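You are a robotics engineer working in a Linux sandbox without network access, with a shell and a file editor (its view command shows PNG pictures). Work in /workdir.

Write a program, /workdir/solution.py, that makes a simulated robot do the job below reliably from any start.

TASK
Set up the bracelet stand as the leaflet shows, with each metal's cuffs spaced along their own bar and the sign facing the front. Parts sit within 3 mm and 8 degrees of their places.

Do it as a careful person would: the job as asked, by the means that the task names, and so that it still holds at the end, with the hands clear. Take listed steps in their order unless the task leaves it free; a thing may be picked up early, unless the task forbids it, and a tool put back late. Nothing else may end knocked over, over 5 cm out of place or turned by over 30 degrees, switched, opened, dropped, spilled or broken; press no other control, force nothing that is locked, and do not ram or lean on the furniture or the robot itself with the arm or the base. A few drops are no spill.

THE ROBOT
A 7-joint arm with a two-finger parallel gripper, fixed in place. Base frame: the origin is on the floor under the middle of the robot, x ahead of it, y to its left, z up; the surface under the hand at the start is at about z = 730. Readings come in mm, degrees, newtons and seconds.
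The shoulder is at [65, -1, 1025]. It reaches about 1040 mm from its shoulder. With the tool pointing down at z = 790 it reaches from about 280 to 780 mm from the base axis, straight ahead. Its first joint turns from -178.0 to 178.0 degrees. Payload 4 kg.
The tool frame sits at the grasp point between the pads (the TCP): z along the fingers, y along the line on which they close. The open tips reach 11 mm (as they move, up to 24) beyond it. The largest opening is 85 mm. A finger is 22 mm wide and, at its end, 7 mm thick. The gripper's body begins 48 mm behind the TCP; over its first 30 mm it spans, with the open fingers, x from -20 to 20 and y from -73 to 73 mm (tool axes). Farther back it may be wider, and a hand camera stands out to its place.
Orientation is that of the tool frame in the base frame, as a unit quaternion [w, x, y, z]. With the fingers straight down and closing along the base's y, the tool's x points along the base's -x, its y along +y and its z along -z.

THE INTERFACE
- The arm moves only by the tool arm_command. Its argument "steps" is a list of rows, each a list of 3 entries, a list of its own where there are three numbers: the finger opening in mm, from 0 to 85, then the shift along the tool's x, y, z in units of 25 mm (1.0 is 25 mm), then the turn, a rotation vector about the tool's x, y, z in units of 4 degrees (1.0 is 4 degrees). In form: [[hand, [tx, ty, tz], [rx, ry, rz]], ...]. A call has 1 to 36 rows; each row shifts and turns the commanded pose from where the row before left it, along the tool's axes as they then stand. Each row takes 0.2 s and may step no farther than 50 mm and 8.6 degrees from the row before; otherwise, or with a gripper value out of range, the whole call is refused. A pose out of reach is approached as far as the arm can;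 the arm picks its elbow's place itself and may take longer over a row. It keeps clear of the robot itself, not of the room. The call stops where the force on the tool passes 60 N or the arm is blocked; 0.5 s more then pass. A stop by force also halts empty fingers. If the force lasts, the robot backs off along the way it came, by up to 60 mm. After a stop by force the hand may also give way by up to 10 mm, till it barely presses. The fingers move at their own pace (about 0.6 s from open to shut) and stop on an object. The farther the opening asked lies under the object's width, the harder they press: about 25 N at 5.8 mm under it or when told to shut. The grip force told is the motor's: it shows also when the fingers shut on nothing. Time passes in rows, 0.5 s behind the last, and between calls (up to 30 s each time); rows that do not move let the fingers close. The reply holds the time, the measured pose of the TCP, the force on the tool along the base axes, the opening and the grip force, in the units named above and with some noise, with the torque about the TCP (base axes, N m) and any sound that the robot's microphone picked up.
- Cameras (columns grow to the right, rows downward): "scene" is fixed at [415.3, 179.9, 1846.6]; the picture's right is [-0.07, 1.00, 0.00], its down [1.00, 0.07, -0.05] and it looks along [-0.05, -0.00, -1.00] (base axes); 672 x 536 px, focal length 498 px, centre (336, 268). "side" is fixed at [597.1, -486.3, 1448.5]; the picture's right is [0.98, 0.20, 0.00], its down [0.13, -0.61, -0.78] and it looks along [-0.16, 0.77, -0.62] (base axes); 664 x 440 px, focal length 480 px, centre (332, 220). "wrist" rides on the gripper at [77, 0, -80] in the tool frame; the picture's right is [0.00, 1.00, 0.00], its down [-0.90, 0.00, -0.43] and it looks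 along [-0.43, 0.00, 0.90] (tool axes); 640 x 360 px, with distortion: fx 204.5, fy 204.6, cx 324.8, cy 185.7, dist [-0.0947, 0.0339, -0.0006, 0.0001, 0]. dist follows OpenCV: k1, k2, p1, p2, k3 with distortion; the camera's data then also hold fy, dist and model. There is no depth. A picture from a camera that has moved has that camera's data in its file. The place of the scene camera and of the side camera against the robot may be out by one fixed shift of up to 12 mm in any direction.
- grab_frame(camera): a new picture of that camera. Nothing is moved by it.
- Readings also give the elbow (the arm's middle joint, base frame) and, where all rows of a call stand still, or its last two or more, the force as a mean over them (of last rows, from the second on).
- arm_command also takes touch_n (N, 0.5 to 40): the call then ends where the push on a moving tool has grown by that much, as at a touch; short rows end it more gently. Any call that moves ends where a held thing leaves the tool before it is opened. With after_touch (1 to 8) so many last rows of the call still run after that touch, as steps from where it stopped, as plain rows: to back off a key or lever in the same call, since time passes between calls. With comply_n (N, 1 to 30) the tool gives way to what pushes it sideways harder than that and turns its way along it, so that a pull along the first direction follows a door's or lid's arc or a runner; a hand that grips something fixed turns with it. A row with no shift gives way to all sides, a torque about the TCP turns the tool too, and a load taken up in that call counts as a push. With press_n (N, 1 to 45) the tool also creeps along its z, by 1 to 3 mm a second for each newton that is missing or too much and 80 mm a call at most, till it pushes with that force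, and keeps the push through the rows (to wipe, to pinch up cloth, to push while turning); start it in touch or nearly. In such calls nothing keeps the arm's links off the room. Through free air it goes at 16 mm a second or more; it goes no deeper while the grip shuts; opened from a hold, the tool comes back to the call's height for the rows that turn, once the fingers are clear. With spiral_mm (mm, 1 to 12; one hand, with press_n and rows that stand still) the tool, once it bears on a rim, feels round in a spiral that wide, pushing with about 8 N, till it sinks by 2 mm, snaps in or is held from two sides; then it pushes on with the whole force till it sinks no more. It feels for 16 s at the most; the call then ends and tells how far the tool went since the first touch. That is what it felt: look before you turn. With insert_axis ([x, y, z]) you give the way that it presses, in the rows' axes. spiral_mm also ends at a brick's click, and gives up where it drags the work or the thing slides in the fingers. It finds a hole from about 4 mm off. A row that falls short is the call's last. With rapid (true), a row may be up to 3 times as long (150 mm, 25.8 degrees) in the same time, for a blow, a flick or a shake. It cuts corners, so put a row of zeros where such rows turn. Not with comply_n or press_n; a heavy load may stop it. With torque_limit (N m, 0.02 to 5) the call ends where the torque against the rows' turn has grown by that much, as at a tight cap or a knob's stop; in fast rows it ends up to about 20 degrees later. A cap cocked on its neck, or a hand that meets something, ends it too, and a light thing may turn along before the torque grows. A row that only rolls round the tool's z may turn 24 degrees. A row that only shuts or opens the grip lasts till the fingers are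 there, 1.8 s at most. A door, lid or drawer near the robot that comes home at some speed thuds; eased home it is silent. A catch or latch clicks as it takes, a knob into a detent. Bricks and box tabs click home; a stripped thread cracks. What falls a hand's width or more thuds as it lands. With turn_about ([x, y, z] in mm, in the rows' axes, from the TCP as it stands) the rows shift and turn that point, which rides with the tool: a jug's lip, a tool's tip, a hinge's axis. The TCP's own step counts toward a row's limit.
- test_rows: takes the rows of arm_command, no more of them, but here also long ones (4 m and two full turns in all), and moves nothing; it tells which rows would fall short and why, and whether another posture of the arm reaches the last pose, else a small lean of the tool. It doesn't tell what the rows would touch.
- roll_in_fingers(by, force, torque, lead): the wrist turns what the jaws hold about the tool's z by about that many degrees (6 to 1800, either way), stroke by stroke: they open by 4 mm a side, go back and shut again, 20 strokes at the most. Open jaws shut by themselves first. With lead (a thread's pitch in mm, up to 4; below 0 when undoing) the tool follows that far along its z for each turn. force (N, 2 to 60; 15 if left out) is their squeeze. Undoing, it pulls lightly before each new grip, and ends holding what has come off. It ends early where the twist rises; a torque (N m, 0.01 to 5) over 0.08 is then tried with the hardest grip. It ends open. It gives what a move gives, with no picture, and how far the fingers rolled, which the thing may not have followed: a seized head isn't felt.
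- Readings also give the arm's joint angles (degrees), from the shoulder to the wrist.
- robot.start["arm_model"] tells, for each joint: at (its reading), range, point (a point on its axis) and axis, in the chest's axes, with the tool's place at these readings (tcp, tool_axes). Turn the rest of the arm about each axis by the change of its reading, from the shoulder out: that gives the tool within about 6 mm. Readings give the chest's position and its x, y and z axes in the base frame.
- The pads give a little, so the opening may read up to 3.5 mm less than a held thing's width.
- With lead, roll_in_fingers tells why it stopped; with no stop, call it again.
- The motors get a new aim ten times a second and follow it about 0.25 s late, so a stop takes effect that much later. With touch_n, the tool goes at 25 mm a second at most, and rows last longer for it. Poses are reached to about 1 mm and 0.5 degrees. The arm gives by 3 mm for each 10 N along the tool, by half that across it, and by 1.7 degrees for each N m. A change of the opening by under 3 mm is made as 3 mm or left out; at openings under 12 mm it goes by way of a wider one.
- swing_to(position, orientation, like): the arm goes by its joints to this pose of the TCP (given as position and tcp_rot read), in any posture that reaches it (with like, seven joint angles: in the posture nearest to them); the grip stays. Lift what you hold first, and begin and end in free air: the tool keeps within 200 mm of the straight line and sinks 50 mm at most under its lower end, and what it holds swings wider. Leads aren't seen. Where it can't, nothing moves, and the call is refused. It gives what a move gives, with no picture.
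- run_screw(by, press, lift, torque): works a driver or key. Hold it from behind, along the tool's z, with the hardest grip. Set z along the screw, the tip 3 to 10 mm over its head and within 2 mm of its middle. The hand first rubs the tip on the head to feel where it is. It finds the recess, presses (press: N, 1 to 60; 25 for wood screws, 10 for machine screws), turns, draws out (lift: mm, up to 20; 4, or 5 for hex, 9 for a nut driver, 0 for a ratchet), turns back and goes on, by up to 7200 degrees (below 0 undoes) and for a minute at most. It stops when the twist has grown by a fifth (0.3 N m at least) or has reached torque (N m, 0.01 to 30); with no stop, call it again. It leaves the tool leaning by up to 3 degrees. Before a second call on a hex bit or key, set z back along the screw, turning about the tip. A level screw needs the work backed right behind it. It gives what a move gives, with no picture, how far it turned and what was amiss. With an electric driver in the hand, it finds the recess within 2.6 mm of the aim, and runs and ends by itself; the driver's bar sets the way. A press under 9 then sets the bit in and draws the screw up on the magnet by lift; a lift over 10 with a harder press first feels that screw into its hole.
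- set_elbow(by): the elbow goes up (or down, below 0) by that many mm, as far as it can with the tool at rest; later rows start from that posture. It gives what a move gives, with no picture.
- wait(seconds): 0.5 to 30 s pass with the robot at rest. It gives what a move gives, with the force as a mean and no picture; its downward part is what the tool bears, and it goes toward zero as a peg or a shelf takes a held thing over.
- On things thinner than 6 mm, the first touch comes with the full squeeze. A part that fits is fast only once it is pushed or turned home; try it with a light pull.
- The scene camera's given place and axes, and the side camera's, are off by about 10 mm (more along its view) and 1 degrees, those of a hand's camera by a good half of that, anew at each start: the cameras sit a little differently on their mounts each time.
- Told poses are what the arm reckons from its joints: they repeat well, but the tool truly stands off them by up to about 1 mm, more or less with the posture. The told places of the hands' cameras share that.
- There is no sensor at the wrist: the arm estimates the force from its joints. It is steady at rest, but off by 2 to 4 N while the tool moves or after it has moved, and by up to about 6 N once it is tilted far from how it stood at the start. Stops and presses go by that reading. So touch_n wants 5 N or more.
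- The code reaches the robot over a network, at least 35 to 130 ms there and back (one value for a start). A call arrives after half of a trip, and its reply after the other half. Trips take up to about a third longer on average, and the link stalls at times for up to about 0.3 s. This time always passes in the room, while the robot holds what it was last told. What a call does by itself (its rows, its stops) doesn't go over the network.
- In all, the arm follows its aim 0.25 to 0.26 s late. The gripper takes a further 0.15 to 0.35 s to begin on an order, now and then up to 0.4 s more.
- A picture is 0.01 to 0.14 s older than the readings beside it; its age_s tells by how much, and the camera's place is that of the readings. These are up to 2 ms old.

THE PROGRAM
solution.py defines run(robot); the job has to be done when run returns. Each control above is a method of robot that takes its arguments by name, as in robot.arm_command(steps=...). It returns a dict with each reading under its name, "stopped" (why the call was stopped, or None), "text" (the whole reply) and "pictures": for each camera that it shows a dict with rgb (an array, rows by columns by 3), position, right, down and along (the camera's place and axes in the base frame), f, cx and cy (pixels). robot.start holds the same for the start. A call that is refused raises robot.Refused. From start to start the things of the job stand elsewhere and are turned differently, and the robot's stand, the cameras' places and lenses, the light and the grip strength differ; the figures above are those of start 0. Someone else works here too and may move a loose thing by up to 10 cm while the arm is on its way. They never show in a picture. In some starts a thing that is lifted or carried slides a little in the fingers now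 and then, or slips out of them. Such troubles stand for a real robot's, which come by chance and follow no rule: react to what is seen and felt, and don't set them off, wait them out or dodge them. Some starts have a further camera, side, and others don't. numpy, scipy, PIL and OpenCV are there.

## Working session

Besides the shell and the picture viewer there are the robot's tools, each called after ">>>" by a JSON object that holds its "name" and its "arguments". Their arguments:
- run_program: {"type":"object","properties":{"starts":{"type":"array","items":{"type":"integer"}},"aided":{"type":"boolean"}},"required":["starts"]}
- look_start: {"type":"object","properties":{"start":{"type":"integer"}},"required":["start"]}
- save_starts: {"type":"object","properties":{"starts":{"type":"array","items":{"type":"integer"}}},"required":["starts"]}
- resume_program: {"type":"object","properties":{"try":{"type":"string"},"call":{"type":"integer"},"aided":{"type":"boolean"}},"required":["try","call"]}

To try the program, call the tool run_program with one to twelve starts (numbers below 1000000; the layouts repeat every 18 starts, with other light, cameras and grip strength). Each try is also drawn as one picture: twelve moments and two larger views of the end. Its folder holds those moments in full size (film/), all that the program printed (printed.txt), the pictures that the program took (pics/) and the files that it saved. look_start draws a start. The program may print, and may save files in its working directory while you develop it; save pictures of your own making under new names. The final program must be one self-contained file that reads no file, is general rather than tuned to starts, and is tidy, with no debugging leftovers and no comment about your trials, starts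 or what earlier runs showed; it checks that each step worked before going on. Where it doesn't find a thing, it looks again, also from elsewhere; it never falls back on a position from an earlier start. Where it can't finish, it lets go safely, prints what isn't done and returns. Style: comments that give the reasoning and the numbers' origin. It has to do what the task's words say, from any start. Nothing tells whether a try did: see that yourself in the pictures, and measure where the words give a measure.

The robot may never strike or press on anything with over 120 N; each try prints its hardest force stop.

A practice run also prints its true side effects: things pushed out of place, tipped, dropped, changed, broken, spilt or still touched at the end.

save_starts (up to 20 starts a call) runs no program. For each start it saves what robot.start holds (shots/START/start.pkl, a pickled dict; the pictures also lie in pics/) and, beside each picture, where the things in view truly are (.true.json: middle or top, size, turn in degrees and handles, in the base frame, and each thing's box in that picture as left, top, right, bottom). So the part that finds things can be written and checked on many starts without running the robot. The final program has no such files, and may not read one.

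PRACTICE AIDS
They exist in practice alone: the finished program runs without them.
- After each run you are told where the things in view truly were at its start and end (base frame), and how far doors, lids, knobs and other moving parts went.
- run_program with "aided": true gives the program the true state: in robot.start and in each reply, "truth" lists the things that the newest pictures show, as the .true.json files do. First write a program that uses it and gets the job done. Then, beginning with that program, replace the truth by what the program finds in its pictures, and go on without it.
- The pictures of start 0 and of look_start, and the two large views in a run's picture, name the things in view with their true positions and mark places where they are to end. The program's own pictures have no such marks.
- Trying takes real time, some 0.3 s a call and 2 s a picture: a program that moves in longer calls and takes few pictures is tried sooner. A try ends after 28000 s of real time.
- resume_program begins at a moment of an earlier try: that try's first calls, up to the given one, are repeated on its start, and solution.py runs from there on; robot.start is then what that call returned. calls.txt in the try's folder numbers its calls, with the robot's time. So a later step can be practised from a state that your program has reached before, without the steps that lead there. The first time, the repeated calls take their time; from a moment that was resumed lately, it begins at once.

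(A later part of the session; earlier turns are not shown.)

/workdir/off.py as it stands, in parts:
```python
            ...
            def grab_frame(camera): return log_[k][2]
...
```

```bash
cd /workdir && cat src/i_job.py
```

```text
# ---------------------------------------------------------------- taking and setting a part

def fit_in_hand(bench, view, start):
    """The held part's pose in the tool as the view shows it, and how well it fits.

    Between the pads it can slide down, and swing if it is held beside its middle.
    """
    part, tool = bench.held, bench.tool
    at_pads = turn(Y, np.degrees(np.arctan2(-tool[2, 0], -tool[2, 2])))              # z points down
    lever = apply(inverse(at_pads) @ start, part.shape.middle)[0]
    T, share, seen = refit(bench, part, [view], tool @ start,
                           (0.2, 0.3, 3, 0.3, 3 if abs(lever) > 8 else 0.4, 0.3),
                           axes=inverse(start) @ at_pads)
    log('  in hand', to_twist(inverse(tool) @ T @ inverse(bench.in_hand)), round(share, 2), seen, bench.arm.width)  # DBG
    return inverse(tool) @ T, share


def follow_slide(bench):
    """Compares the held part with how it looked when taken: the errors of the fit cancel in that."""
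    view, (then, share_then), skin = bench.look(), bench.as_seen, bench.held.shape.skin
    now, share = fit_in_hand(bench, view, bench.in_hand)
    for drop in (5, 10):
        if share < 0.75 * share_then:
            lower = pose(-drop * bench.tool[2, :3]) @ bench.in_hand
            now, share = max((now, share), fit_in_hand(bench, view, lower), key=lambda fit: fit[1])
    if share < 0.5 * share_then:
        bench.load = np.vstack([apply(turn(Y, swing), bench.load) for swing in range(-90, 91, 30)])
        raise Trouble(f"the {bench.held.name} has shifted in the fingers")
    slide = from_twist(to_twist(now @ inverse(then)) * (1, 0, 1, 0, 1, 0))           # along the pads
    if np.linalg.norm(apply(slide @ then, skin) - apply(then, skin), axis=1).max() > bench.held.least_slide:
        log('  slid', to_twist(now @ inverse(then)))  # DBG
        bench.in_hand, bench.as_seen = slide @ bench.in_hand, (slide @ then, share_then)
        bench.load = apply(bench.in_hand, skin)


def let_go(bench):
    """Opens the fingers and draws them off."""
    part, tool = bench.held, bench.tool
    bench.arm.set_fingers(bench.grip.opening)
    part.T, bench.held = tool @ bench.in_hand, None
    part.stood_at = part.T
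    bench.move([backed(tool, part.overlook)], 15)


def put_back(bench):
    """Frees the hand after a trouble: lowers the part the way it came, as far as it goes."""
    part, way = bench.held, bench.way_out[::-1]
    if min(apart(bench.tool, T)[0] for T in along_path(way, 3)) > 8:
        bench.travel(way[0])
    bench.move([T for T in way if T[2, 3] < bench.tool[2, 3] + 1] or way[-1:], 10, touch=8)
    let_go(bench)
    part.lost, part.failed = True, part.failed + [way[-1]]


def lift_clear(bench):
    """Lifts the held part along its way out, and farther by as much as it slides down in the fingers."""
    path = bench.way_out[1:]
    clear = apply(path[-1], bench.load)[:, 2].min()
    for _ in range(4):
        if bench.move(path, 12, touch=7):            # more would lift the mat's end
            raise Trouble(f"the {bench.held.name} catches on something")
        follow_slide(bench)
        sunk = clear - apply(bench.tool, bench.load)[:, 2].min()
        if sunk < 3:
            break
        log('  sunk', round(sunk, 1))  # DBG
        path = [up(sunk) @ bench.tool]
        bench.way_out += path


def fetch(bench, part, move):
    """Takes the part and lifts it clear."""
    arm, grip = bench.arm, move.grip
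    part.stood_at = part.T
    try:
        bench.travel(backed(part.T @ grip.T, part.overlook), grip.opening)
    except Trouble:
        part.failed.append(part.T @ grip.T)
        raise
    T, share, _ = refit(bench, part, [bench.look()], part.T, part.slack())
    log(part.name, 'at', to_twist(T), 'moved', to_twist(inverse(part.T) @ T), round(share, 2))  # DBG
    if share < part.good_fit:
        part.lost = True
        raise Trouble(f"the {part.name} is not where it was")
    way_out = [on @ inverse(part.T) @ T @ grip.T for on in [part.T] + move.way_out]
    part.T, part.aims, at = T, part.aims + [move.place], way_out[0]
    above = backed(at, part.overlook)
    touched = bench.move([above, backed(at, 8)], 12, touch=8) or bench.move([at], 5, touch=8)
    log('  down', touched, to_twist(inverse(at) @ bench.tool), arm.reading['ft_force'], arm.reading['joint angles'])  # DBG
    if touched and bench.tool[2, 3] > at[2, 3] + 2.5:
        bench.move([above], 12)
        part.lost, part.failed = True, part.failed + [at]
        raise Trouble(f"the fingers met something at the {part.name}")
    arm.set_fingers(0)
    # The pads centre the part between them; otherwise it stays where it was.
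    beside = to_twist(inverse(bench.tool) @ at)
    bench.held, bench.grip, bench.way_out = part, grip, way_out
    bench.in_hand = shift(beside[0], 0, beside[2]) @ inverse(grip.T)
    bench.load = apply(bench.in_hand, part.shape.skin)
    bench.as_seen = fit_in_hand(bench, bench.view(bench.picture()), bench.in_hand)
    if not bench.fingers_hold(grip) or bench.as_seen[1] < 0.6 * part.good_fit:
        width = arm.width
        let_go(bench)
        part.lost = True
        raise Trouble(f"the fingers, at {width:.0f} mm, do not hold the {part.name} as they should")
    lift_clear(bench)


def hang_true(bench, end):
    """Lifts the held cuff off its bar and sets it down anew while the arm has left it beside its
    aim: from beside the bar's crest, a cuff rolls by 5 degrees for each mm."""
    for _ in range(5):
        miss = (apply(bench.tool @ bench.in_hand, CUFF_DROP * Z) - apply(end, CUFF_DROP * Z))[:2]
        log('  hang', apply(bench.tool @ bench.in_hand, 15 * Z) - apply(end, 15 * Z), bench.arm.reading['ft_force'])  # DBG
        if np.all(np.abs(miss) < (0.9, 0.4)):
            break
        aim = shift(*-miss / 2, 0) @ bench.tool      # the other half is chance, anew in each move
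        bench.move([up(3) @ aim, aim], 1.5, touch=8)


def seat(bench, part, place):
    """Sets the held part in the place, trying a little differently where it meets a rim."""
    for attempt in range(len(ASIDE)):
        way = part.way_in(place, attempt)
        bench.travel(way[0] @ inverse(bench.in_hand))
        follow_slide(bench)
        tools = [T @ inverse(bench.in_hand) for T in way]
        touched = bench.move(tools[:2], 12, touch=8) or bench.move(tools[2:], 3, touch=part.push)
        short = bench.tool[2, 3] - tools[-1][2, 3]
        log('  seat', attempt, touched, (bench.tool - tools[-1])[:3, 3], bench.arm.reading['ft_force'], bench.arm.reading['joint angles'])  # DBG
        if short < part.caught:
            if isinstance(part, Cuff) and over(BOARD, *place[:2, 3]):
                hang_true(bench, way[-1])
            return let_go(bench)
        bench.move([up(tools[0][2, 3] - bench.tool[2, 3]) @ bench.tool], 10)
    raise Trouble(f"the {part.name} does not go into its place")


def nudge(bench, cuff, place):
    """Sets a cuff right on its bar or rail, if there is a grip for that: drawn off askew, it may catch."""
    move = Planner(bench, cuff, cuff.twins[:1]).righting(place)
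    if move:
        log('plan nudge', cuff.name, round(move.room, 1), move.grip.width, to_twist(move.place))  # DBG
        change = inverse(cuff.T) @ move.place
        fetch(bench, cuff, move)
        # It is moved by as much as it was seen to be off: the error of the hand's place drops out.
        end = bench.way_out[0] @ inverse(move.grip.T) @ change
        bench.move([T @ inverse(bench.in_hand) for T in (up(3) @ end, end)], 2, touch=8)
        hang_true(bench, end)
        let_go(bench)
        gauge(bench, cuff)
    return bool(move)


def shove(bench, part):
    """Pushes a part that lies too hemmed in for any grip into the open. Tells whether it could try."""
    planner = Planner(bench, part)
    for beside, by in itertools.product((0, 0.7, -0.7), planner.slides()):
        path = planner.push(by, beside)
        if path:
            log('plan shove', part.name, by, to_twist(path[1]))  # DBG
            bench.travel(path[0])
            part.lost = True
            if bench.move(path[1:2], 10, touch=7) or bench.move(path[2:3], 5, touch=10):
                log('  shove touched', bench.tool[:3, 3] - path[1][:3, 3])  # DBG
                path[3:] = [pose(-2 * unit(by)) @ bench.tool @ up(-back) for back in (0, 80)]
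            else:
                part.T = part.stood_at = pose(by) @ part.T
            bench.move(path[3:], 12)
            return True
    return False


def inspect(bench, part, place):
    """Measures a part that has been set at place; from low down too, if it seems not to be there."""
    views, starts, middle = [bench.look()], [place], apply(place, part.shape.middle)
    if part.sticks:
        # From above alone, a part that rests on a rim with one end or both looks as if it were home.
        views += close_views(bench, part, place)
        starts += [pose(middle + 6 * Z) @ turn(axis, 5) @ pose(-middle) @ place for axis in (X, -X, Y, -Y)]
        starts += [up(6) @ place, up(12) @ place]
    for more in (True, True, False):
        home, *stuck = (refit(bench, part, views, start, part.seated_play) for start in starts)
        T, share, _ = max([home] + [result for result in stuck if result[1] > home[1] + 0.05],
                          key=lambda result: result[1])
        log('  inspect', part.name, to_twist(inverse(place) @ T), round(share, 2), home[2], round(home[1], 2), np.array([s[1] for s in stuck]))  # DBG
        part.T = part.stood_at = T
        if more and (share < part.good_fit or not part.is_at(place)):
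            views += low_look(bench, part, middle, views[1:])
        else:
            break
    part.lost = share < part.good_fit


def transfer(bench, part, move):
    log('plan', part.name, round(move.room, 1), move.grip.width, len(move.way_out), to_twist(move.place))  # DBG
    fetch(bench, part, move)
    seat(bench, part, move.place)
    inspect(bench, part, move.place)


def carry(bench, part, place):
    """Makes the part's next move towards place. Tells whether there is one."""
    if isinstance(part, Cuff):
        for hanger, least_roll in ((place, 0), (min(part.racks, key=part.off), 20)):
            distance, roll = part.off(hanger)
            if distance < 15 and roll >= least_roll and nudge(bench, part, hanger):
                return True
    move = None
    if isinstance(part, Post) and lean_of(part.T[:3, 2]) < 15 and not turn_of_peg(bench, part):
        move = Planner(bench, part).away_from(part.T[:3, 3])         # in the open, the peg shows all round
    if isinstance(part, Sign):
        read_sign(bench, part)
    if isinstance(part, Cuff):                       # if it can be, its stamp faces the way it did in the kit
        planner = Planner(bench, part, part.twins[:1])
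        move = planner.move(part.T, place, planner.ways_out(part.T))
    move = move or Planner(bench, part).plan(place)
    if move:
        transfer(bench, part, move)
    return bool(move)


def make_room(bench, part, reach):
    """Sets aside the nearest part that is within reach of this one. Tells whether there was one."""
    def gap_to(other):
        return clearance(apply(part.T, part.shape.skin), other.solids(), reach)

    for other in sorted(bench.parts(), key=gap_to):
        bears_nothing = isinstance(other, (Cuff, Sign)) or not over(BOARD, *other.T[:2, 3])
        if other is not part and gap_to(other) < reach and bears_nothing:
            move = Planner(bench, other).away_from(apply(part.T, part.shape.middle))
            if move:
                leant_on_it = gap_to(other) < 3
                transfer(bench, other, move)
                part.lost = leant_on_it
                return True
    return False


# ---------------------------------------------------------------- the job

# One step of the leaflet: parts that are all alike, and their places in the order of filling.
Step = collections.namedtuple("Step", "parts places")


def note_metal(bench, part, views):
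    part.metal = tint(bench, part, part.T, views) if part.colour is None else part.colour
    if part.metal is None:
        part.metal = tint(bench, part, part.T, low_look(bench, part, part.T[:3, 3], []))
    if part.metal is None:
        raise Stuck(f"the metal of a {part.name} is not to be made out")


def survey(bench):
    """Finds the kit, and returns the leaflet's steps."""
    sides = [Side("side", shift(*place, MAT_Z + TAB_DEPTH)) for place in SIDE_HOLDERS]
    bars = [Bar("bar", shift(u, v, MAT_Z + BAR_RADIUS) @ turn(Z, 90)) for u, v in BAR_PLACES]
    cuffs = [Cuff("cuff", T) for T in Cuff.racks]
    sign, post, rings = Sign("sign", Sign.racks[0]), Post("post"), [Ring("ring"), Ring("ring")]
    leaflet = Thing("leaflet", LEAFLET, shift(50, 230, TABLE_Z))
    bench.things = [*sides, *bars, *cuffs, sign, leaflet, post, *rings]
    pictures = [find_stand(bench)] + tour(bench)
    share = bench.calibrate(pictures)
    if share < 0.7:                                  # over 0.9 is usual
        pictures += tour(bench, 40)
        if bench.calibrate(pictures) < 0.7:
            raise Stuck("the kit does not look as it should")
    log('survey', round(share, 2), to_twist(bench.frame), to_twist(bench.mount_error))  # DBG
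    views = [bench.view(picture) for picture in pictures]
    find_leaflet(bench, leaflet, views)
    for part in (*sides, *bars, *cuffs, sign):
        part.T, share, _ = refit(bench, part, nearest(views, part.T[:3, 3], 4), part.T, part.play)
        part.lost = share < part.good_fit
        if share < 0.7: log('  kit', part.name, to_twist(part.T), round(share, 2))  # DBG
    for part in bench.things:
        if part.T is None:                           # post and rings may stand anywhere
            search(bench, part, views, WORK_AREA, 42 if part is post else 12)
        elif part.lost:
            find(bench, part)
    find_all(bench)
    for part in (*cuffs, *rings):
        note_metal(bench, part, views)
    log('metals', [c.metal.round(2).tolist() for c in sorted(cuffs, key=lambda c: -c.metal[0]) + rings])  # DBG
    # Copper is the reddest of the metals and aluminium the least; brass is yellower than silver.
    cuffs.sort(key=lambda cuff: -cuff.metal[0])
    rings.sort(key=lambda ring: -ring.metal[1])
    steps = [Step(sides, [shift(u, 0, 0) for u in (SLOT_U, -SLOT_U)]),
             Step(bars, [shift(0, v, floor + BAR_END / 2) for v, floor in NOTCHES])]
    for k in (2, 1, 0):
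        (v, floor), row = NOTCHES[k], sorted(cuffs[3 * k:3 * k + 3], key=lambda cuff: cuff.T[1, 3])
        steps.append(Step(row, [shift(u, v, floor + BAR_END / 2 - CUFF_DROP) for u in CUFF_PLACES]))
        for cuff in row:
            cuff.name = CUFF_METALS[k] + " cuff"
    steps.append(Step([post], [shift(*HOLE, 0)]))
    for k, (ring, metal) in enumerate(zip(rings, ("brass", "silver"))):
        ring.name = metal + " ring"
        steps.append(Step([ring], [shift(*HOLE, FLANGE_TOP + (k + 0.5) * RING_HEIGHT)]))
    return steps + [Step([sign], [shift(0, SIGN_V, -SIGN_DEPTH)])]


def empty_places(step):
    return [place for place in step.places if not any(part.is_at(place) for part in step.parts)]


def advance(bench, step):
    """Brings one of the step's parts nearer to the first of its empty places."""
    place = empty_places(step)[0]
    spare = [part for part in step.parts if not any(part.is_at(other) for other in step.places)]
    spare.sort(key=lambda part: not part.aims)
    means = ((carry, place), (make_room, 6), (shove,), (make_room, 40))
    if not any(act(bench, part, *details) for act, *details in means for part in spare):
        raise Stuck(f"there is no room to grip the {spare[0].name}")


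def work(bench, steps):
    """Works on the first step that is not done, or no longer, till there is none. After any trouble
    it frees the hand, looks again and goes on."""
    tries = collections.Counter()
    for _ in range(150):
        try:
            if bench.held:
                put_back(bench)
            find_all(bench)
            for cuff in bench.parts(Cuff):
                if cuff.is_on_bar() and cuff.gauged is not cuff.T:
                    gauge(bench, cuff)
            undone = [k for k, step in enumerate(steps) if empty_places(step)]
            if not undone:
                return
            tries[undone[0]] += 1
            if tries[undone[0]] > 10 + 5 * len(steps[undone[0]].places):
                break
            advance(bench, steps[undone[0]])
        except Trouble as trouble:
            print(f"Trouble: {trouble}.")
            log('TROUBLE', trouble, bench.tool[:3, 3], bench.arm.reading['clock'])  # DBG
    raise Stuck("the troubles do not end")


def review(bench):
    """Looks over the finished stand for parts that have left their places since."""
    recheck(bench, look_around(bench, (30, 0, 60), 230, (10, 90, 170)))


def leave(bench):
    """Sets down what the hand still holds, and takes the hand up and clear."""
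    for _ in range(2):
        try:
            if bench.held:
                put_back(bench)
        except Trouble:
            bench.way_out = [bench.tool, pose((*bench.tool[:2, 3], TABLE_Z + 25), bench.tool[:3, :3])][::-1]
    if bench.frame is not None and not bench.held:
        bench.visit(near_views(bench, BOARD[0], 430, 90))


def run(robot):
    bench, steps = Bench(robot), []
    try:
        steps = survey(bench)
        work(bench, steps)
        review(bench)
        work(bench, steps)
    except (Stuck, robot.Refused) as reason:
        print(f"Stopped: {reason}.")
    leave(bench)
    missing = [step.parts[0].name for step in steps for _ in empty_places(step)] if steps else ["all parts"]
    print("Not in place: " + ", ".join(missing) + "." if missing else "The stand is set up.")
```

```bash
cd /workdir && cat src/h_plan.py; ls runs/047_start168/pics | tail -30
```

```text
# ---------------------------------------------------------------- planning a move

AMPLE_ROOM = 4
FAIR_ROOM = 0.7                                      # with less, a further stop is the safer way
LEAST_ROOM = -1.5                                    # the hand's solids are a little generous
HANDY_REACH = (380, 680)                             # from the robot's axis, most grips can be had
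BY_WALL = WALL.moved(shift(10, 0, 0))                # here the hand gains no room to travel by going up
MOST_LEAN = 57                                       # degrees; beyond, the wrist gets near the table

# Take the part with grip, lift it along way_out and set it at place, with so much room for the hand.
Move = collections.namedtuple("Move", "room grip way_out place")


def backed(tool, distance):
    """The tool drawn upwards in the plane of its pads, so that open fingers slide off a part."""
    closing = tool[:3, 1]
    return pose(distance * unit(Z - closing[2] * closing)) @ tool


def lean_of_hand(tool):
    return lean_of(-tool[:3, 2])


class Planner:
    """Finds grips and moves for one part, among the other things as they now lie."""

    def __init__(self, bench, part, twins=None):
        self.bench, self.part, self.obstacles = bench, part, bench.obstacles([part])
        self.twins = twins or part.twins
        self.rooms, self.grip_lists = {}, {}         # a search for stops asks for the same ones often

    def hand_room(self, poses, opening):
        return self.bench.room(poses, opening, [*self.obstacles, BY_WALL], spacing=4, enough=AMPLE_ROOM + 1)

    def slides_off(self, grip, tool):
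        """Whether the open fingers, drawn up from this grip, stay clear of the part itself."""
        skin = apply(tool @ inverse(grip.T), self.part.shape.skin)
        passed = [apply(inverse(backed(tool, by)), skin) for by in range(5, self.part.overlook, 5)]
        return clearance(np.vstack(passed), hand_solids(round(grip.opening)), 0) > LEAST_ROOM

    def room_for(self, grip, way):
        """The open hand's clearance along a way that ends at the part, less a little if awkward."""
        key = (grip.opening, np.round(way, 2).tobytes())
        if key not in self.rooms:
            self.rooms[key], joints = -np.inf, self.bench.posture(way[-1])
            if joints is not None and self.bench.posture(way[0]) is not None:
                # The tips come close to the ground by design: there they only must not touch it.
                room = self.hand_room([backed(way[-1], 3)] + way[:-1], grip.opening)
                if (room > LEAST_ROOM and self.hand_room(way[-1:], grip.width) > min(room - 1, 0.2)
                        and self.slides_off(grip, way[-1])):
                    self.rooms[key] = room - abs(joints[6]) / 250 - lean_of_hand(way[-1]) / 200
        return self.rooms[key]

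    def grips(self, T):
        """The part's grips at T from above, but for those that have failed there."""
        key = T.tobytes()
        if key not in self.grip_lists:
            self.grip_lists[key] = [
                grip for grip in self.part.grips(T) if lean_of_hand(T @ grip.T) < MOST_LEAN
                and not any(max(apart(T @ grip.T, other)) < 9 for other in self.part.failed)]
        return self.grip_lists[key]

    def end_of(self, grip, place):
        """The room that this grip has at place, and the twin of place where it has the most."""
        best = (-np.inf, place)
        for end in (place @ twin for twin in self.twins):
            if lean_of_hand(end @ grip.T) < MOST_LEAN:
                way = [T @ grip.T for T in self.part.way_in(end, 0)]
                room = self.room_for(grip, [backed(way[-1], self.part.overlook)] + way)
                if room > best[0] + 0.01:
                    best = (room, end)
        return best

    def gaps(self, points):
        """How deep the points lie in the obstacles, below zero, and how near to each other cuff:
        a cuff's wall is too thin to get deep into."""
        cuffs = [cuff for cuff in self.bench.parts(Cuff) if cuff is not self.part]
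        return np.r_[clearance(points, self.obstacles, 0), [clearance(points, c.solids(), 2) for c in cuffs]]

    def ways_out(self, T):
        """Paths on which the part at T catches on nothing: the first of its own ways or else, for
        each of 8 headings, the shortest that draws it level from under what is over it."""
        points, top = self.part.shape.edges[:, :3], up(self.part.overlook)
        allowed = self.gaps(apply(T, points)) - 1

        def is_free(way):
            return all(np.all(self.gaps(apply(on, points)) > allowed) for on in along_path([T] + way, 3))

        def drawn(by):
            return [up(2.5) @ T, pose(by + 2.5 * Z) @ T, pose(by) @ top @ T]

        ways = [way for way in self.part.ways_out(T) if is_free(way)][:1]
        for ahead in map(heading, range(0, 360, 45)) if not ways else ():
            free = (drawn((far + 5) * ahead) for far in (5, 15, 25, 35, 45, 60, 85, 115)  # 5 mm to spare
                    if is_free(drawn(far * ahead)) and is_free(drawn((far + 5) * ahead)))
            ways += itertools.islice(free, 1)
        return sorted(ways, key=lambda way: apart(way[-1], T)[0])

    def move(self, T, place, ways_out, tight=False):
        """The first of the part's grips with ample room at T and at place, else the one with the most.

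        For a tight move the fingers open by only 2.5 mm a side, and may brush what is around.
        """
        part, best = self.part, Move(LEAST_ROOM if tight else FAIR_ROOM, None, None, None)
        ups = np.array([(place @ twin)[2, :3] for twin in self.twins])
        for grip in self.grips(T) if ways_out else ():
            if np.min(ups @ grip.T[:3, 2]) > -np.cos(np.radians(MOST_LEAN)):
                continue
            tool, grip = T @ grip.T, grip._replace(opening=grip.width + 5) if tight else grip
            room = self.room_for(grip, [backed(tool, by) for by in (part.overlook, 20, 0)])
            if room > best.room:
                room_there, end = self.end_of(grip, place)
                room = min(room, room_there + part.snug)
            for way in ways_out:
                if room > best.room and self.bench.posture(way[-1] @ grip.T) is not None:
                    lifted = along_path([tool] + [on @ grip.T for on in way], 20)
                    room_out = min(room, self.hand_room(lifted, grip.width) + 1)
                    if room_out > best.room:
                        best = Move(room_out, grip, way, end)
            if best.room > AMPLE_ROOM:
                break
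        return best if best.grip else None

    def righting(self, place):
        """A move that lifts the part only just off its support and turns it towards place, as far
        as one grip allows; or None."""
        T = self.part.T
        level = min((place @ twin for twin in self.part.twins), key=lambda twin: apart(twin, T)[1])
        # Once let go, it may roll back by some degrees: a smaller step than 15 would gain too little.
        shares = [1, 0.6] + [share for share in (0.3, 0.2) if share * apart(level, T)[1] > 15]
        ends = (pose(place[:3, 3], between(T, level, share)[:3, :3]) for share in shares)
        return next(filter(None, (self.move(T, end, [[up(2.5) @ T]]) for end in ends)), None)

    def open_places(self, lies):
        """The most open spot of level ground for the part, for each of these turns and 8 headings."""
        shape, places = self.part.shape, []
        solids = self.bench.solids([self.part]) + FIXTURES.solids[2:] + SURROUNDINGS[1:]
        u, v = np.meshgrid(*map(np.arange, *WORK_AREA, (10, 10)))
        level = ground(u, v).astype(np.float32)
        spots = np.c_[u.ravel(), v.ravel(), level.ravel() + 5]
        room = np.min([s.distance(spots) for s in solids], axis=0).reshape(u.shape)
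        room = np.float32(np.minimum(room, 90) * over(TABLE, u, v, -30))
        if shape.radius < 80:                        # a small or thin part could drop into a slot
            room *= ~over(BOARD, u, v)
        reach = np.linalg.norm(apply(self.bench.frame, spots)[:, :2], axis=1).reshape(u.shape)
        for lie, yaw in itertools.product(lies, range(0, 360, 45)):
            T = turn(Z, yaw) @ lie @ pose(-shape.middle)
            skin, footprint = apply(T, shape.skin), np.zeros((25, 25), np.uint8)
            footprint[tuple(np.round(skin[:, 1::-1].T / 10).astype(int) + 12)] = 1
            free = cv2.erode(room, footprint, borderValue=0) * (np.clip(reach, *HANDY_REACH) == reach)
            free *= cv2.erode(level, footprint) == cv2.dilate(level, footprint)
            if free.max() > 8:
                spot = spots[np.argmax(free - abs(reach - np.mean(HANDY_REACH)) / 30)]
                places.append(pose(spot) @ up(-5 - skin[:, 2].min()) @ T)
        return places

    def stops(self):
        """The places where the part can be set down for a while."""
        part, others = self.part, self.bench.solids([self.part])
        # A part that has fallen into a tight spot may first have to be lifted out just as it lies.
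        as_it_lies = [pose(rotation=part.T[:3, :3])] if lean_of(part.T[:3, 2]) > 15 else []
        racks = [T for T in part.racks if clearance(apply(T, part.shape.skin), others) > 15]
        return racks + self.open_places([*part.lies, *as_it_lies])

    def away_from(self, spot):
        """A move to a stop that leaves the hand room at that spot, or None.

        Whatever only leans on the part slides off as it is lifted.
        """
        part = self.part
        ways_out = self.ways_out(part.T) or part.ways_out(part.T)[:1]
        far = [T for T in self.stops() if np.linalg.norm(apply(T, part.shape.skin) - spot, axis=1).min() > 70]
        return next(filter(None, (self.move(part.T, T, ways_out, tight)
                                  for tight in (False, True) for T in far)), None)

    def plan(self, place):
        """The part's next move: to place if some grip allows that, else to where it can be taken
        anew, on the way with the fewest such stops. None if there is no way."""
        part, ways_out = self.part, self.ways_out(self.part.T)
        direct = self.move(part.T, place, ways_out)
        if direct or not ways_out:
            return direct
        all_stops = [(T, self.ways_out(T)) for T in self.stops()]
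        for tight in (False, True):
            stops, ends = all_stops, [place]
            while ends:
                first = next(filter(None, (self.move(part.T, end, ways_out, tight) for end in ends)), None)
                if first:
                    return first
                leads_on = [any(self.move(T, end, ways, tight) for end in ends) for T, ways in stops]
                ends = [T for (T, _), leads in zip(stops, leads_on) if leads]
                stops = [stop for stop, leads in zip(stops, leads_on) if not leads]
        return None

    def slides(self):
        """Level shifts that the part is free to make, those that take it most into the open first."""
        part, skin = self.part, apply(self.part.T, self.part.shape.skin)
        foot = min(skin[:, 2].mean(), skin[:, 2].min() + 9.5)        # what is lower hardly hinders a grip
        walls = [s for s in self.obstacles if s.bounds[1, 2] > foot]
        gaps, own_yaw = self.gaps(skin), np.degrees(np.arctan2(part.T[1, 0], part.T[0, 0]))

        def worth(points):
            reach = np.linalg.norm(apply(self.bench.frame, points.mean(axis=0))[:2])
            space = np.min([s.distance(points) for s in walls], axis=0)
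            return np.minimum(space, 50).mean() - abs(reach - np.clip(reach, *HANDY_REACH)) / 15

        found, rim = [], max(rim for rim in range(-30, 30, 2) if over(TABLE, *skin[:, :2].T, -rim - 2).all())
        for yaw in range(0, 360, 15) if gaps[0] > -4 else ():    # deeper in a solid, it stands in a holder
            best = (worth(skin) + 0.5, None)
            for distance in range(5, 201, 5):
                by = distance * heading(own_yaw + yaw)
                on_table = over(TABLE, *(skin + by)[:, :2].T, -rim).all()
                if not on_table or np.any(self.gaps(skin + by) < gaps - 1.5):
                    break
                best = max(best, (worth(skin + by) - distance / 50, by), key=lambda slide: slide[0])
            found.append(best)
        found = [by for _, by in sorted(found, key=lambda slide: -slide[0]) if by is not None]
        return found + [by / 2 for by in found if np.linalg.norm(by) > 25]

    def push(self, by, beside=0):
        """The path of the shut fingers that pushes the part by that shift, or None. Low down and in
        line with its middle, it neither tips nor turns much; beside is a share of its half width."""
        bench, part, ahead, across = self.bench, self.part, unit(by), unit(np.cross(Z, by))
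        skin = apply(part.T, part.shape.skin)
        aim = apply(part.T, part.shape.middle) + beside * np.ptp(skin @ across) / 2 * across
        heights = np.arange(skin[:, 2].min() + 4, skin[:, 2].max() - 2, 6)[:5]
        tilts = (0, 20, -20, 40, -40, 52, -52)
        for tilt, height, aside in itertools.product(tilts, heights, (90, -90, 0, 180)):
            yaw = np.degrees(np.arctan2(by[1], by[0])) + aside
            corner = 11 * np.sin(np.radians(abs(tilt)))      # the tips' lowest corner, under their middle
            tool = shift(*aim[:2], height + corner) @ hand_down(yaw, tilt) @ up(-tip_reach(0))
            hand = apply(tool, hand_skin(0, 4))
            hand = hand[hand[:, 2] < skin[:, 2].max() + 1]
            back = next((back for back in np.arange(part.shape.radius + 60, -20, -3)
                         if clearance(hand - back * ahead, part.solids(), 1) < 1), None)
            if back is not None:
                start, end = pose(-(back + 7) * ahead) @ tool, pose(by - back * ahead) @ tool
                off = pose(-6 * ahead) @ end
                path = [start @ up(-80), start, end, off, off @ up(-80)]
                if (self.hand_room(path, 0) > 1 and all(bench.posture(T) is not None for T in path)
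                        and bench.room(along_path(path[:2], 10), 0, part.solids(), spacing=4) > 2
                        and self.hand_room(along_path(path, 10), 0) > 1):
                    return path
        return None
174_wrist.json
174_wrist.png
176_wrist.json
176_wrist.png
180_wrist.json
180_wrist.png
186_wrist.json
186_wrist.png
188_wrist.json
188_wrist.png
191_wrist.json
191_wrist.png
195_wrist.json
195_wrist.png
198_wrist.json
198_wrist.png
202_wrist.json
202_wrist.png
204_wrist.json
204_wrist.png
209_wrist.json
209_wrist.png
219_wrist.json
219_wrist.png
222_wrist.json
222_wrist.png
225_wrist.json
225_wrist.png
228_wrist.json
228_wrist.png
```

```bash
cd /workdir && cat mont.py; ls runs/047_start168/pics/*.png | tail -22; ls runs/047_start171/pics/*.png | tail -22; cd runs/047_start168/pics; python3 /workdir/mont.py /workdir/v_a.png 3 0.8 $(ls *.png | tail -15 | head -12)
```

```text
import sys, cv2, numpy as np
def mont(files, out, cols=3, scale=1.0):
    ims=[cv2.imread(f) if isinstance(f,str) else f for f in files]
    ims=[cv2.resize(i,None,fx=scale,fy=scale,interpolation=cv2.INTER_AREA if scale<1 else cv2.INTER_CUBIC) for i in ims]
    h=max(i.shape[0] for i in ims); w=max(i.shape[1] for i in ims)
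    rows=(len(ims)+cols-1)//cols
    M=np.zeros((rows*h,cols*w,3),np.uint8)
    for k,i in enumerate(ims):
        M[(k//cols)*h:(k//cols)*h+i.shape[0],(k%cols)*w:(k%cols)*w+i.shape[1]]=i
    cv2.imwrite(out,M)
if __name__=="__main__":
    mont(sys.argv[4:],sys.argv[1],int(sys.argv[2]),float(sys.argv[3]))
runs/047_start168/pics/147_wrist.png
runs/047_start168/pics/152_wrist.png
runs/047_start168/pics/157_wrist.png
runs/047_start168/pics/159_wrist.png
runs/047_start168/pics/162_wrist.png
runs/047_start168/pics/165_wrist.png
runs/047_start168/pics/170_wrist.png
runs/047_start168/pics/174_wrist.png
runs/047_start168/pics/176_wrist.png
runs/047_start168/pics/180_wrist.png
runs/047_start168/pics/186_wrist.png
runs/047_start168/pics/188_wrist.png
runs/047_start168/pics/191_wrist.png
runs/047_start168/pics/195_wrist.png
runs/047_start168/pics/198_wrist.png
runs/047_start168/pics/202_wrist.png
runs/047_start168/pics/204_wrist.png
runs/047_start168/pics/209_wrist.png
runs/047_start168/pics/219_wrist.png
runs/047_start168/pics/222_wrist.png
runs/047_start168/pics/225_wrist.png
runs/047_start168/pics/228_wrist.png
runs/047_start171/pics/140_wrist.png
runs/047_start171/pics/144_wrist.png
runs/047_start171/pics/150_wrist.png
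runs/047_start171/pics/152_wrist.png
runs/047_start171/pics/155_wrist.png
runs/047_start171/pics/159_wrist.png
runs/047_start171/pics/163_wrist.png
runs/047_start171/pics/167_wrist.png
runs/047_start171/pics/170_wrist.png
runs/047_start171/pics/174_wrist.png
runs/047_start171/pics/179_wrist.png
runs/047_start171/pics/182_wrist.png
runs/047_start171/pics/185_wrist.png
runs/047_start171/pics/188_wrist.png
runs/047_start171/pics/192_wrist.png
runs/047_start171/pics/196_wrist.png
runs/047_start171/pics/198_wrist.png
runs/047_start171/pics/202_wrist.png
runs/047_start171/pics/213_wrist.png
runs/047_start171/pics/215_wrist.png
runs/047_start171/pics/218_wrist.png
runs/047_start171/pics/220_wrist.png
```

View /workdir/v_a.png

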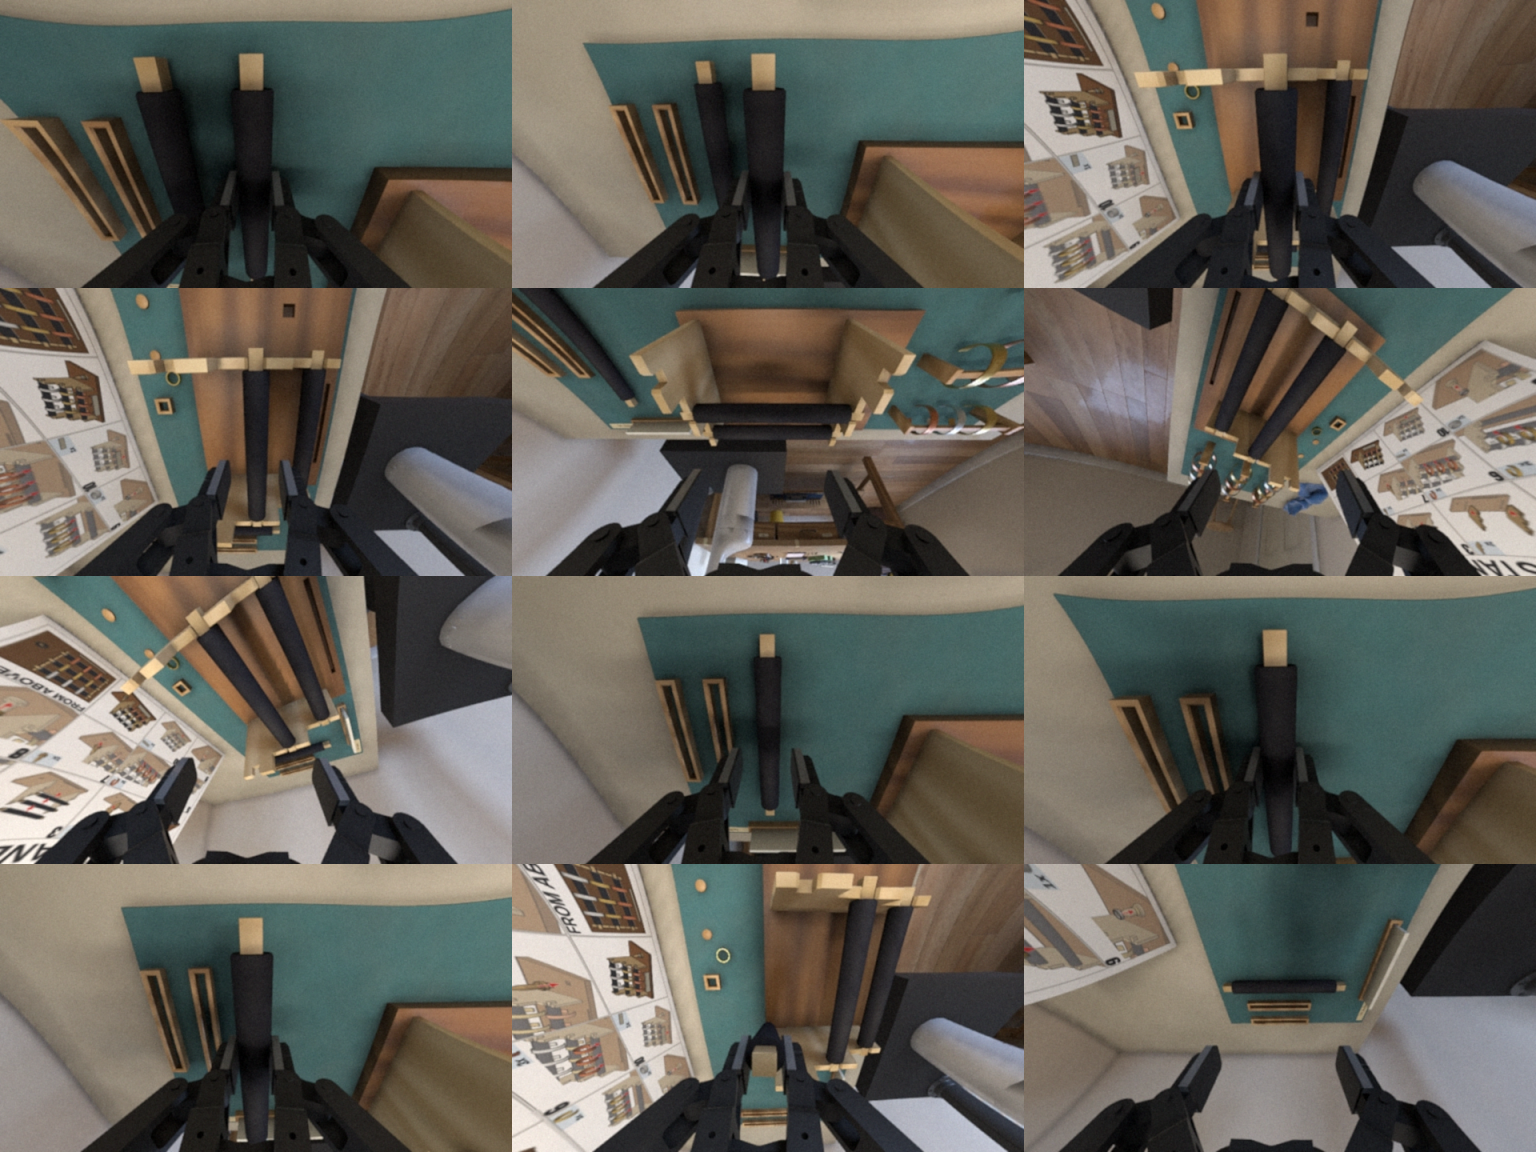

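```bash
cd /workdir/runs/047_start171/pics; python3 /workdir/mont.py /workdir/v_a.png 3 0.8 $(ls *.png | tail -8 | head -8) ../../047_start168/pics/225_wrist.png; tail -25 ../calls.txt; cd /workdir; cat x_truth_only.py; cat x_run.py; cat dbg.py
```

```text
166 358.8 s arm_command
167 358.9 s grab_frame
168 361.7 s arm_command
169 361.7 s grab_frame
170 363.7 s arm_command
171 367.3 s arm_command
172 368.1 s arm_command
173 368.1 s grab_frame
174 370.3 s arm_command
175 373.9 s arm_command
176 376.5 s arm_command
177 378.6 s arm_command
178 380.2 s arm_command
179 381.4 s arm_command
180 383.2 s arm_command
181 384.6 s arm_command
182 388.4 s arm_command
183 388.5 s grab_frame
184 392.1 s arm_command
185 392.2 s grab_frame
186 396.0 s arm_command
187 396.1 s grab_frame
188 399.7 s arm_command
189 399.8 s grab_frame
190 408.0 s arm_command
def run(robot):
    r=robot.grab_frame(camera='wrist')
    T=r['truth']; T=T if isinstance(T,list) else T.get('things',T)
    for t in T: print(t['name'],t['centre'],t['yaw'],'tilt',t['tilt'],t['foot_top_z'])
LOG=[]; SNAPS={}
def log(*a):
    LOG.append(f'[{len(REC.log)-1}] '+' '.join(str(x) for x in a))
    open('log.txt','w').write('\n'.join(LOG)+'\n')
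    b=BENCH[0]
    SNAPS.setdefault(len(REC.log)-1,dict(frame=b.frame,surveyed=b.surveyed_frame,mount=b.mount_error,things=[(type(t).__name__,t.name,t.T,t.lost) for t in b.things]))
    pickle.dump(SNAPS,open('snaps.pkl','wb'))
BENCH=[]; _init=Bench.__init__
def _i(s,r): _init(s,r); BENCH[:]=[s]
Bench.__init__=_i
_run=run
def run(robot):
    global REC
    REC=Recorder(robot)
    try: _run(REC)
    except Exception: traceback.print_exc(file=__import__('sys').stdout)
    REC.save()
# ======== practice only
import pickle, time as _time, traceback, copy, os
class Recorder:
    def __init__(s, robot, replay=()):
        s.robot, s.log, s.replay = robot, [], list(replay)
        s.start = robot.start
        if s.replay: s.start = s.replay.pop(0)[2]
        s.log.append(('start', {}, s.start)); s.t0=_time.time()
    def __getattr__(s, name):
        if name == 'Refused': return s.robot.Refused
        def call(**k):
            r = s.replay.pop(0)[2] if s.replay else getattr(s.robot, name)(**k)
            s.log.append((name, k, r))
            return r
        return call
    def save(s):
        out=[]
        for n,k,r in s.log:
            r=dict(r)
            if r.get('pictures'):
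                r['pictures']={c:dict(p,rgb=cv2.imencode('.png',p['rgb'])[1]) for c,p in r['pictures'].items()}
            out.append((n,k,r))
        pickle.dump(out,open('log.pkl','wb'))
def load_log(f):
    log=pickle.load(open(f,'rb'))
    for n,k,r in log:
        for p in (r.get('pictures') or {}).values(): p['rgb']=cv2.imdecode(p['rgb'],1)
    return log
np.set_printoptions(precision=2,suppress=True,linewidth=200)
```

View /workdir/v_a.png

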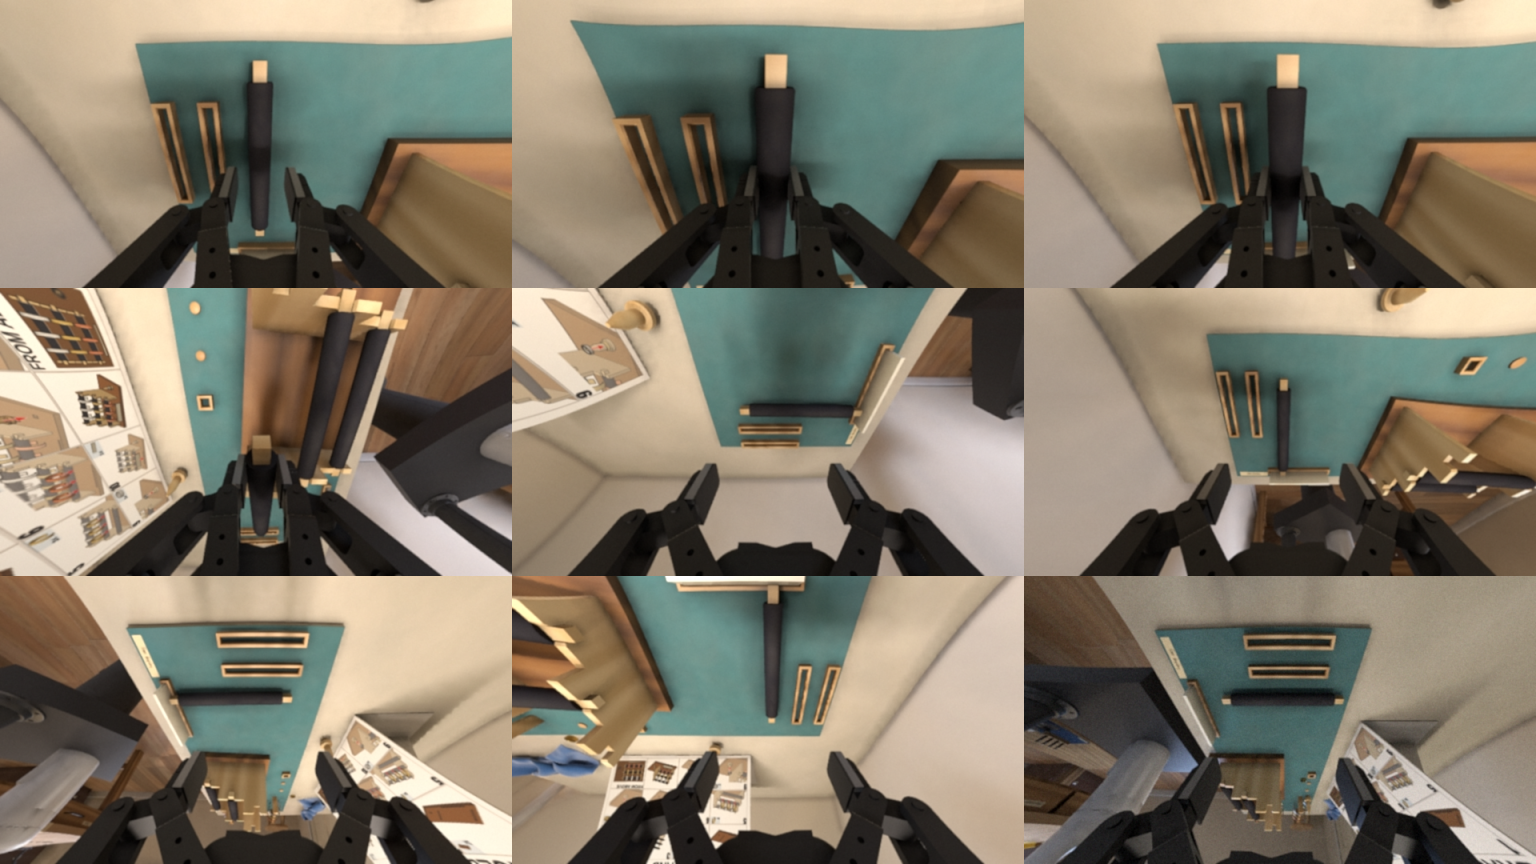

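```bash
cd /workdir && grep -l "has shifted" runs/*/printed.txt | while read f; do echo "$f: $(grep 'has shifted' $f | tr '\n' ' ')"; done | tail -30; grep -n "FIXTURES\|BOARD\|ground(\|HOLE\|NOTCHES" src/[c-y]_*.py | cut -c1-170; cat > x_truth2.py <<'E'
def run(robot):
    for cam in ('wrist','scene'):
        r=robot.grab_frame(camera=cam)
        T=r['truth']; T=T if isinstance(T,list) else T.get('things',T)
        for t in T:
            if 'bar' in t['name'] or 'side' in t['name']: print(cam,t['name'],t['centre'],t['yaw'],'tilt',t['tilt'],t['foot_top_z'])
    print(robot.start['position'],robot.start['gripper_width'],robot.start['ft_force'], robot.start['text'][:600])
E
cp x_truth2.py solution.py
```

```text
runs/015_start31/printed.txt: the brass cuff has shifted in the fingers 
runs/029_start107/printed.txt: Trouble: the brass cuff has shifted in the fingers. 
runs/047_start165/printed.txt: Trouble: the brass cuff has shifted in the fingers. 
runs/047_start168/printed.txt: Trouble: the bar has shifted in the fingers. 
runs/047_start171/printed.txt: Trouble: the bar has shifted in the fingers. 
src/c_vision.py:107:        for rows, half in [(FIXTURES.edges, 5)] + [(self.outline(t.shape, t.T), 2.5) for t in plain]:
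src/c_vision.py:290:        bare = over(MAT, u, v) & ~over(BOARD, u, v)
src/e_bench.py:34:        return self.solids(but) + FIXTURES.solids + SURROUNDINGS
src/e_bench.py:64:        T = fit(FIXTURES, np.eye(4), [self.view(picture)], self.solids(),
src/e_bench.py:90:                rows = view.outline(FIXTURES, np.eye(4))
src/e_bench.py:91:                rows = rows[view.unhidden(rows[:, :3], self.solids() + FIXTURES.solids)]
src/f_parts.py:41:    mouth = 0 if over(BOARD, *tip[:2]) else HOLDER_TOP
src/f_parts.py:109:        return clearance(apply(place, self.shape.skin), FIXTURES.solids, 0) < -3
src/f_parts.py:177:        return abs(u) < SLOT_U and np.linalg.norm(np.subtract(NOTCHES, (v, z)), axis=1).min() < 9
src/g_survey.py:40:    bench.visit(near_views(bench, BOARD[0], 430, 90))
src/g_survey.py:72:    T, share, seen = fit(part.shape, T, views, bench.solids([part]) + FIXTURES.solids, sigma, **options)
src/g_survey.py:84:    axis, floor = T[:3, 0] * np.sign(T[2, 0]), ground(*apply(T, CUFF.skin)[:, :2].T, -2).max()
src/g_survey.py:96:        return np.min(points[:, 2] - ground(points[:, 0], points[:, 1], -2))
src/g_survey.py:108:    shape, others = part.shape, bench.solids([part]) + FIXTURES.solids[2:]   # all but mat and board
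src/g_survey.py:112:        view.explain(bench.solids([part, *plain]) + FIXTURES.solids[2:], plain)
src/g_survey.py:145:        others = bench.solids() + FIXTURES.solids[2:]
src/g_survey.py:274:    solids = [s for s in bench.solids([part]) + FIXTURES.solids[2:] if s.distance(target[None])[0] > 18]
src/g_survey.py:294:    if isinstance(part, Ring) and over(BOARD, *place[:2, 3]):
src/g_survey.py:299:        metal, wood = (tint(bench, part, T, views) for T in (place, shift(*HOLE, 34)))
src/g_survey.py:314:    solids = bench.solids([cuff]) + FIXTURES.solids[2:] + [s.moved(T) for s in CUFF.solids[1:-1]]
src/g_survey.py:366:    others = bench.solids([post]) + FIXTURES.solids + [s.moved(T) for s in POST.solids[1:]]
src/g_survey.py:383:        shown = view.unhidden(points.reshape(-1, 3), bench.solids([sign]) + FIXTURES.solids)
src/h_plan.py:137:        solids = self.bench.solids([self.part]) + FIXTURES.solids[2:] + SURROUNDINGS[1:]
src/h_plan.py:139:        level = ground(u, v).astype(np.float32)
src/h_plan.py:144:            room *= ~over(BOARD, u, v)
src/i_job.py:132:            if isinstance(part, Cuff) and over(BOARD, *place[:2, 3]):
src/i_job.py:229:        bears_nothing = isinstance(other, (Cuff, Sign)) or not over(BOARD, *other.T[:2, 3])
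src/i_job.py:288:             Step(bars, [shift(0, v, floor + BAR_END / 2) for v, floor in NOTCHES])]
src/i_job.py:290:        (v, floor), row = NOTCHES[k], sorted(cuffs[3 * k:3 * k + 3], key=lambda cuff: cuff.T[1, 3])
src/i_job.py:294:    steps.append(Step([post], [shift(*HOLE, 0)]))
src/i_job.py:297:        steps.append(Step([ring], [shift(*HOLE, FLANGE_TOP + (k + 0.5) * RING_HEIGHT)]))
src/i_job.py:354:        bench.visit(near_views(bench, BOARD[0], 430, 90))
```

>>> {"name": "resume_program", "arguments": {"try": "047_start168", "call": 175, "aided": true}}

```text
start 168: the program ran to its end; ended at 371 s after 2 calls; force stops 0; side effects: display bar0 is still touched; picture: runs/048_start168/film.png
truly, at the start (base frame, mm): stepped side middle [441.0, 284.0, 811.0], turned -90.0 degrees; stepped side middle [441.0, 236.0, 811.0], turned -90.0 degrees; velvet bar middle [431.0, 184.0, 751.0], turned 0.0 degrees; velvet bar middle [431.0, 129.0, 751.0], turned 0.0 degrees; velvet bar middle [431.0, 74.0, 751.0], turned 0.0 degrees; copper cuff middle [401.0, -428.0, 776.0], turned -90.0 degrees; copper cuff middle [301.0, -380.0, 776.0], turned -90.0 degrees; copper cuff middle [501.0, -476.0, 776.0], turned -90.0 degrees; brass cuff middle [301.0, -476.0, 776.0], turned -90.0 degrees; brass cuff middle [401.0, -380.0, 776.0], turned -90.0 degrees; brass cuff middle [501.0, -428.0, 776.0], turned -90.0 degrees; aluminium cuff middle [501.0, -380.0, 776.0], turned -90.0 degrees; aluminium cuff middle [401.0, -476.0, 776.0], turned -90.0 degrees; aluminium cuff middle [301.0, -428.0, 776.0], turned -90.0 degrees; shop sign middle [269.0, 144.0, 760.0], turned -90.0 degrees; ring post middle [532.0, -329.0, 776.0], turned 55.0 degrees
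truly, at the end (base frame, mm): stepped side middle [372.0, 7.0, 816.0], turned -90.0 degrees; stepped side middle [372.0, -193.0, 816.0], turned -90.0 degrees; velvet bar middle [431.0, 184.0, 910.0], turned 0.0 degrees; velvet bar middle [372.0, -93.0, 848.0], turned -90.0 degrees; velvet bar middle [310.0, -93.0, 818.0], turned -90.0 degrees; copper cuff middle [401.0, -428.0, 776.0], turned -90.0 degrees; copper cuff middle [301.0, -380.0, 776.0], turned -90.0 degrees; copper cuff middle [501.0, -476.0, 776.0], turned -90.0 degrees; brass cuff middle [301.0, -476.0, 776.0], turned -90.0 degrees; brass cuff middle [401.0, -380.0, 776.0], turned -90.0 degrees; brass cuff middle [501.0, -428.0, 776.0], turned -90.0 degrees; aluminium cuff middle [501.0, -380.0, 776.0], turned -90.0 degrees; aluminium cuff middle [401.0, -476.0, 776.0], turned -90.0 degrees; aluminium cuff middle [301.0, -428.0, 776.0], turned -90.0 degrees; shop sign middle [269.0, 144.0, 760.0], turned -90.0 degrees; ring post middle [532.0, -329.0, 776.0], turned 55.0 degrees
wrist stepped side [372.0, 7.0, 816.0] -90.0 tilt 0 [744.0, 888.0]
wrist stepped side [372.0, -193.0, 816.0] -90.0 tilt 0 [744.0, 888.0]
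wrist velvet bar [431.0, 184.0, 910.0] 0.0 tilt 0 [898.0, 923.0]
wrist velvet bar [372.0, -93.0, 848.0] -90.0 tilt 0 [836.0, 860.0]
wrist velvet bar [310.0, -93.0, 818.0] -90.0 tilt 0 [806.0, 830.0]
scene stepped side [372.0, 7.0, 816.0] -90.0 tilt 0 [744.0, 888.0]
scene stepped side [372.0, -193.0, 816.0] -90.0 tilt 0 [744.0, 888.0]
scene velvet bar [431.0, 184.0, 910.0] 0.0 tilt 0 [898.0, 923.0]
scene velvet bar [372.0, -93.0, 848.0] -90.0 tilt 0 [836.0, 860.0]
scene velvet bar [310.0, -93.0, 818.0] -90.0 tilt 0 [806.0, 830.0]
[456.7, 184.2, 926.9] 24.0 [0.3, 1.9, -0.5] clock: 371.0
position: [456.7, 184.2, 926.9]
tcp_rot: [0.011, 1.0, -0.002, -0.001]
ft_force: [0.3, 1.9, -0.5]
moment: [-0.1, 0.03, -0.13]
gripper_width: 24.0
gripper_force: 43.8
joint angles: [6.4, 27.8, -27.9, 97.3, 15.9, 59.5, -40.0]
elbow: [253.0, 15.0, 1398.2]
joints allow a turn about the tool's z of: [210.0, -260.0]
chest position: [0.0, -0.0, 1024.8]
chest axes: [[1.0, 0.0, 0.0], [0.0, 1.0, 0.0], [0.0, 0.0, 1.0]]
```

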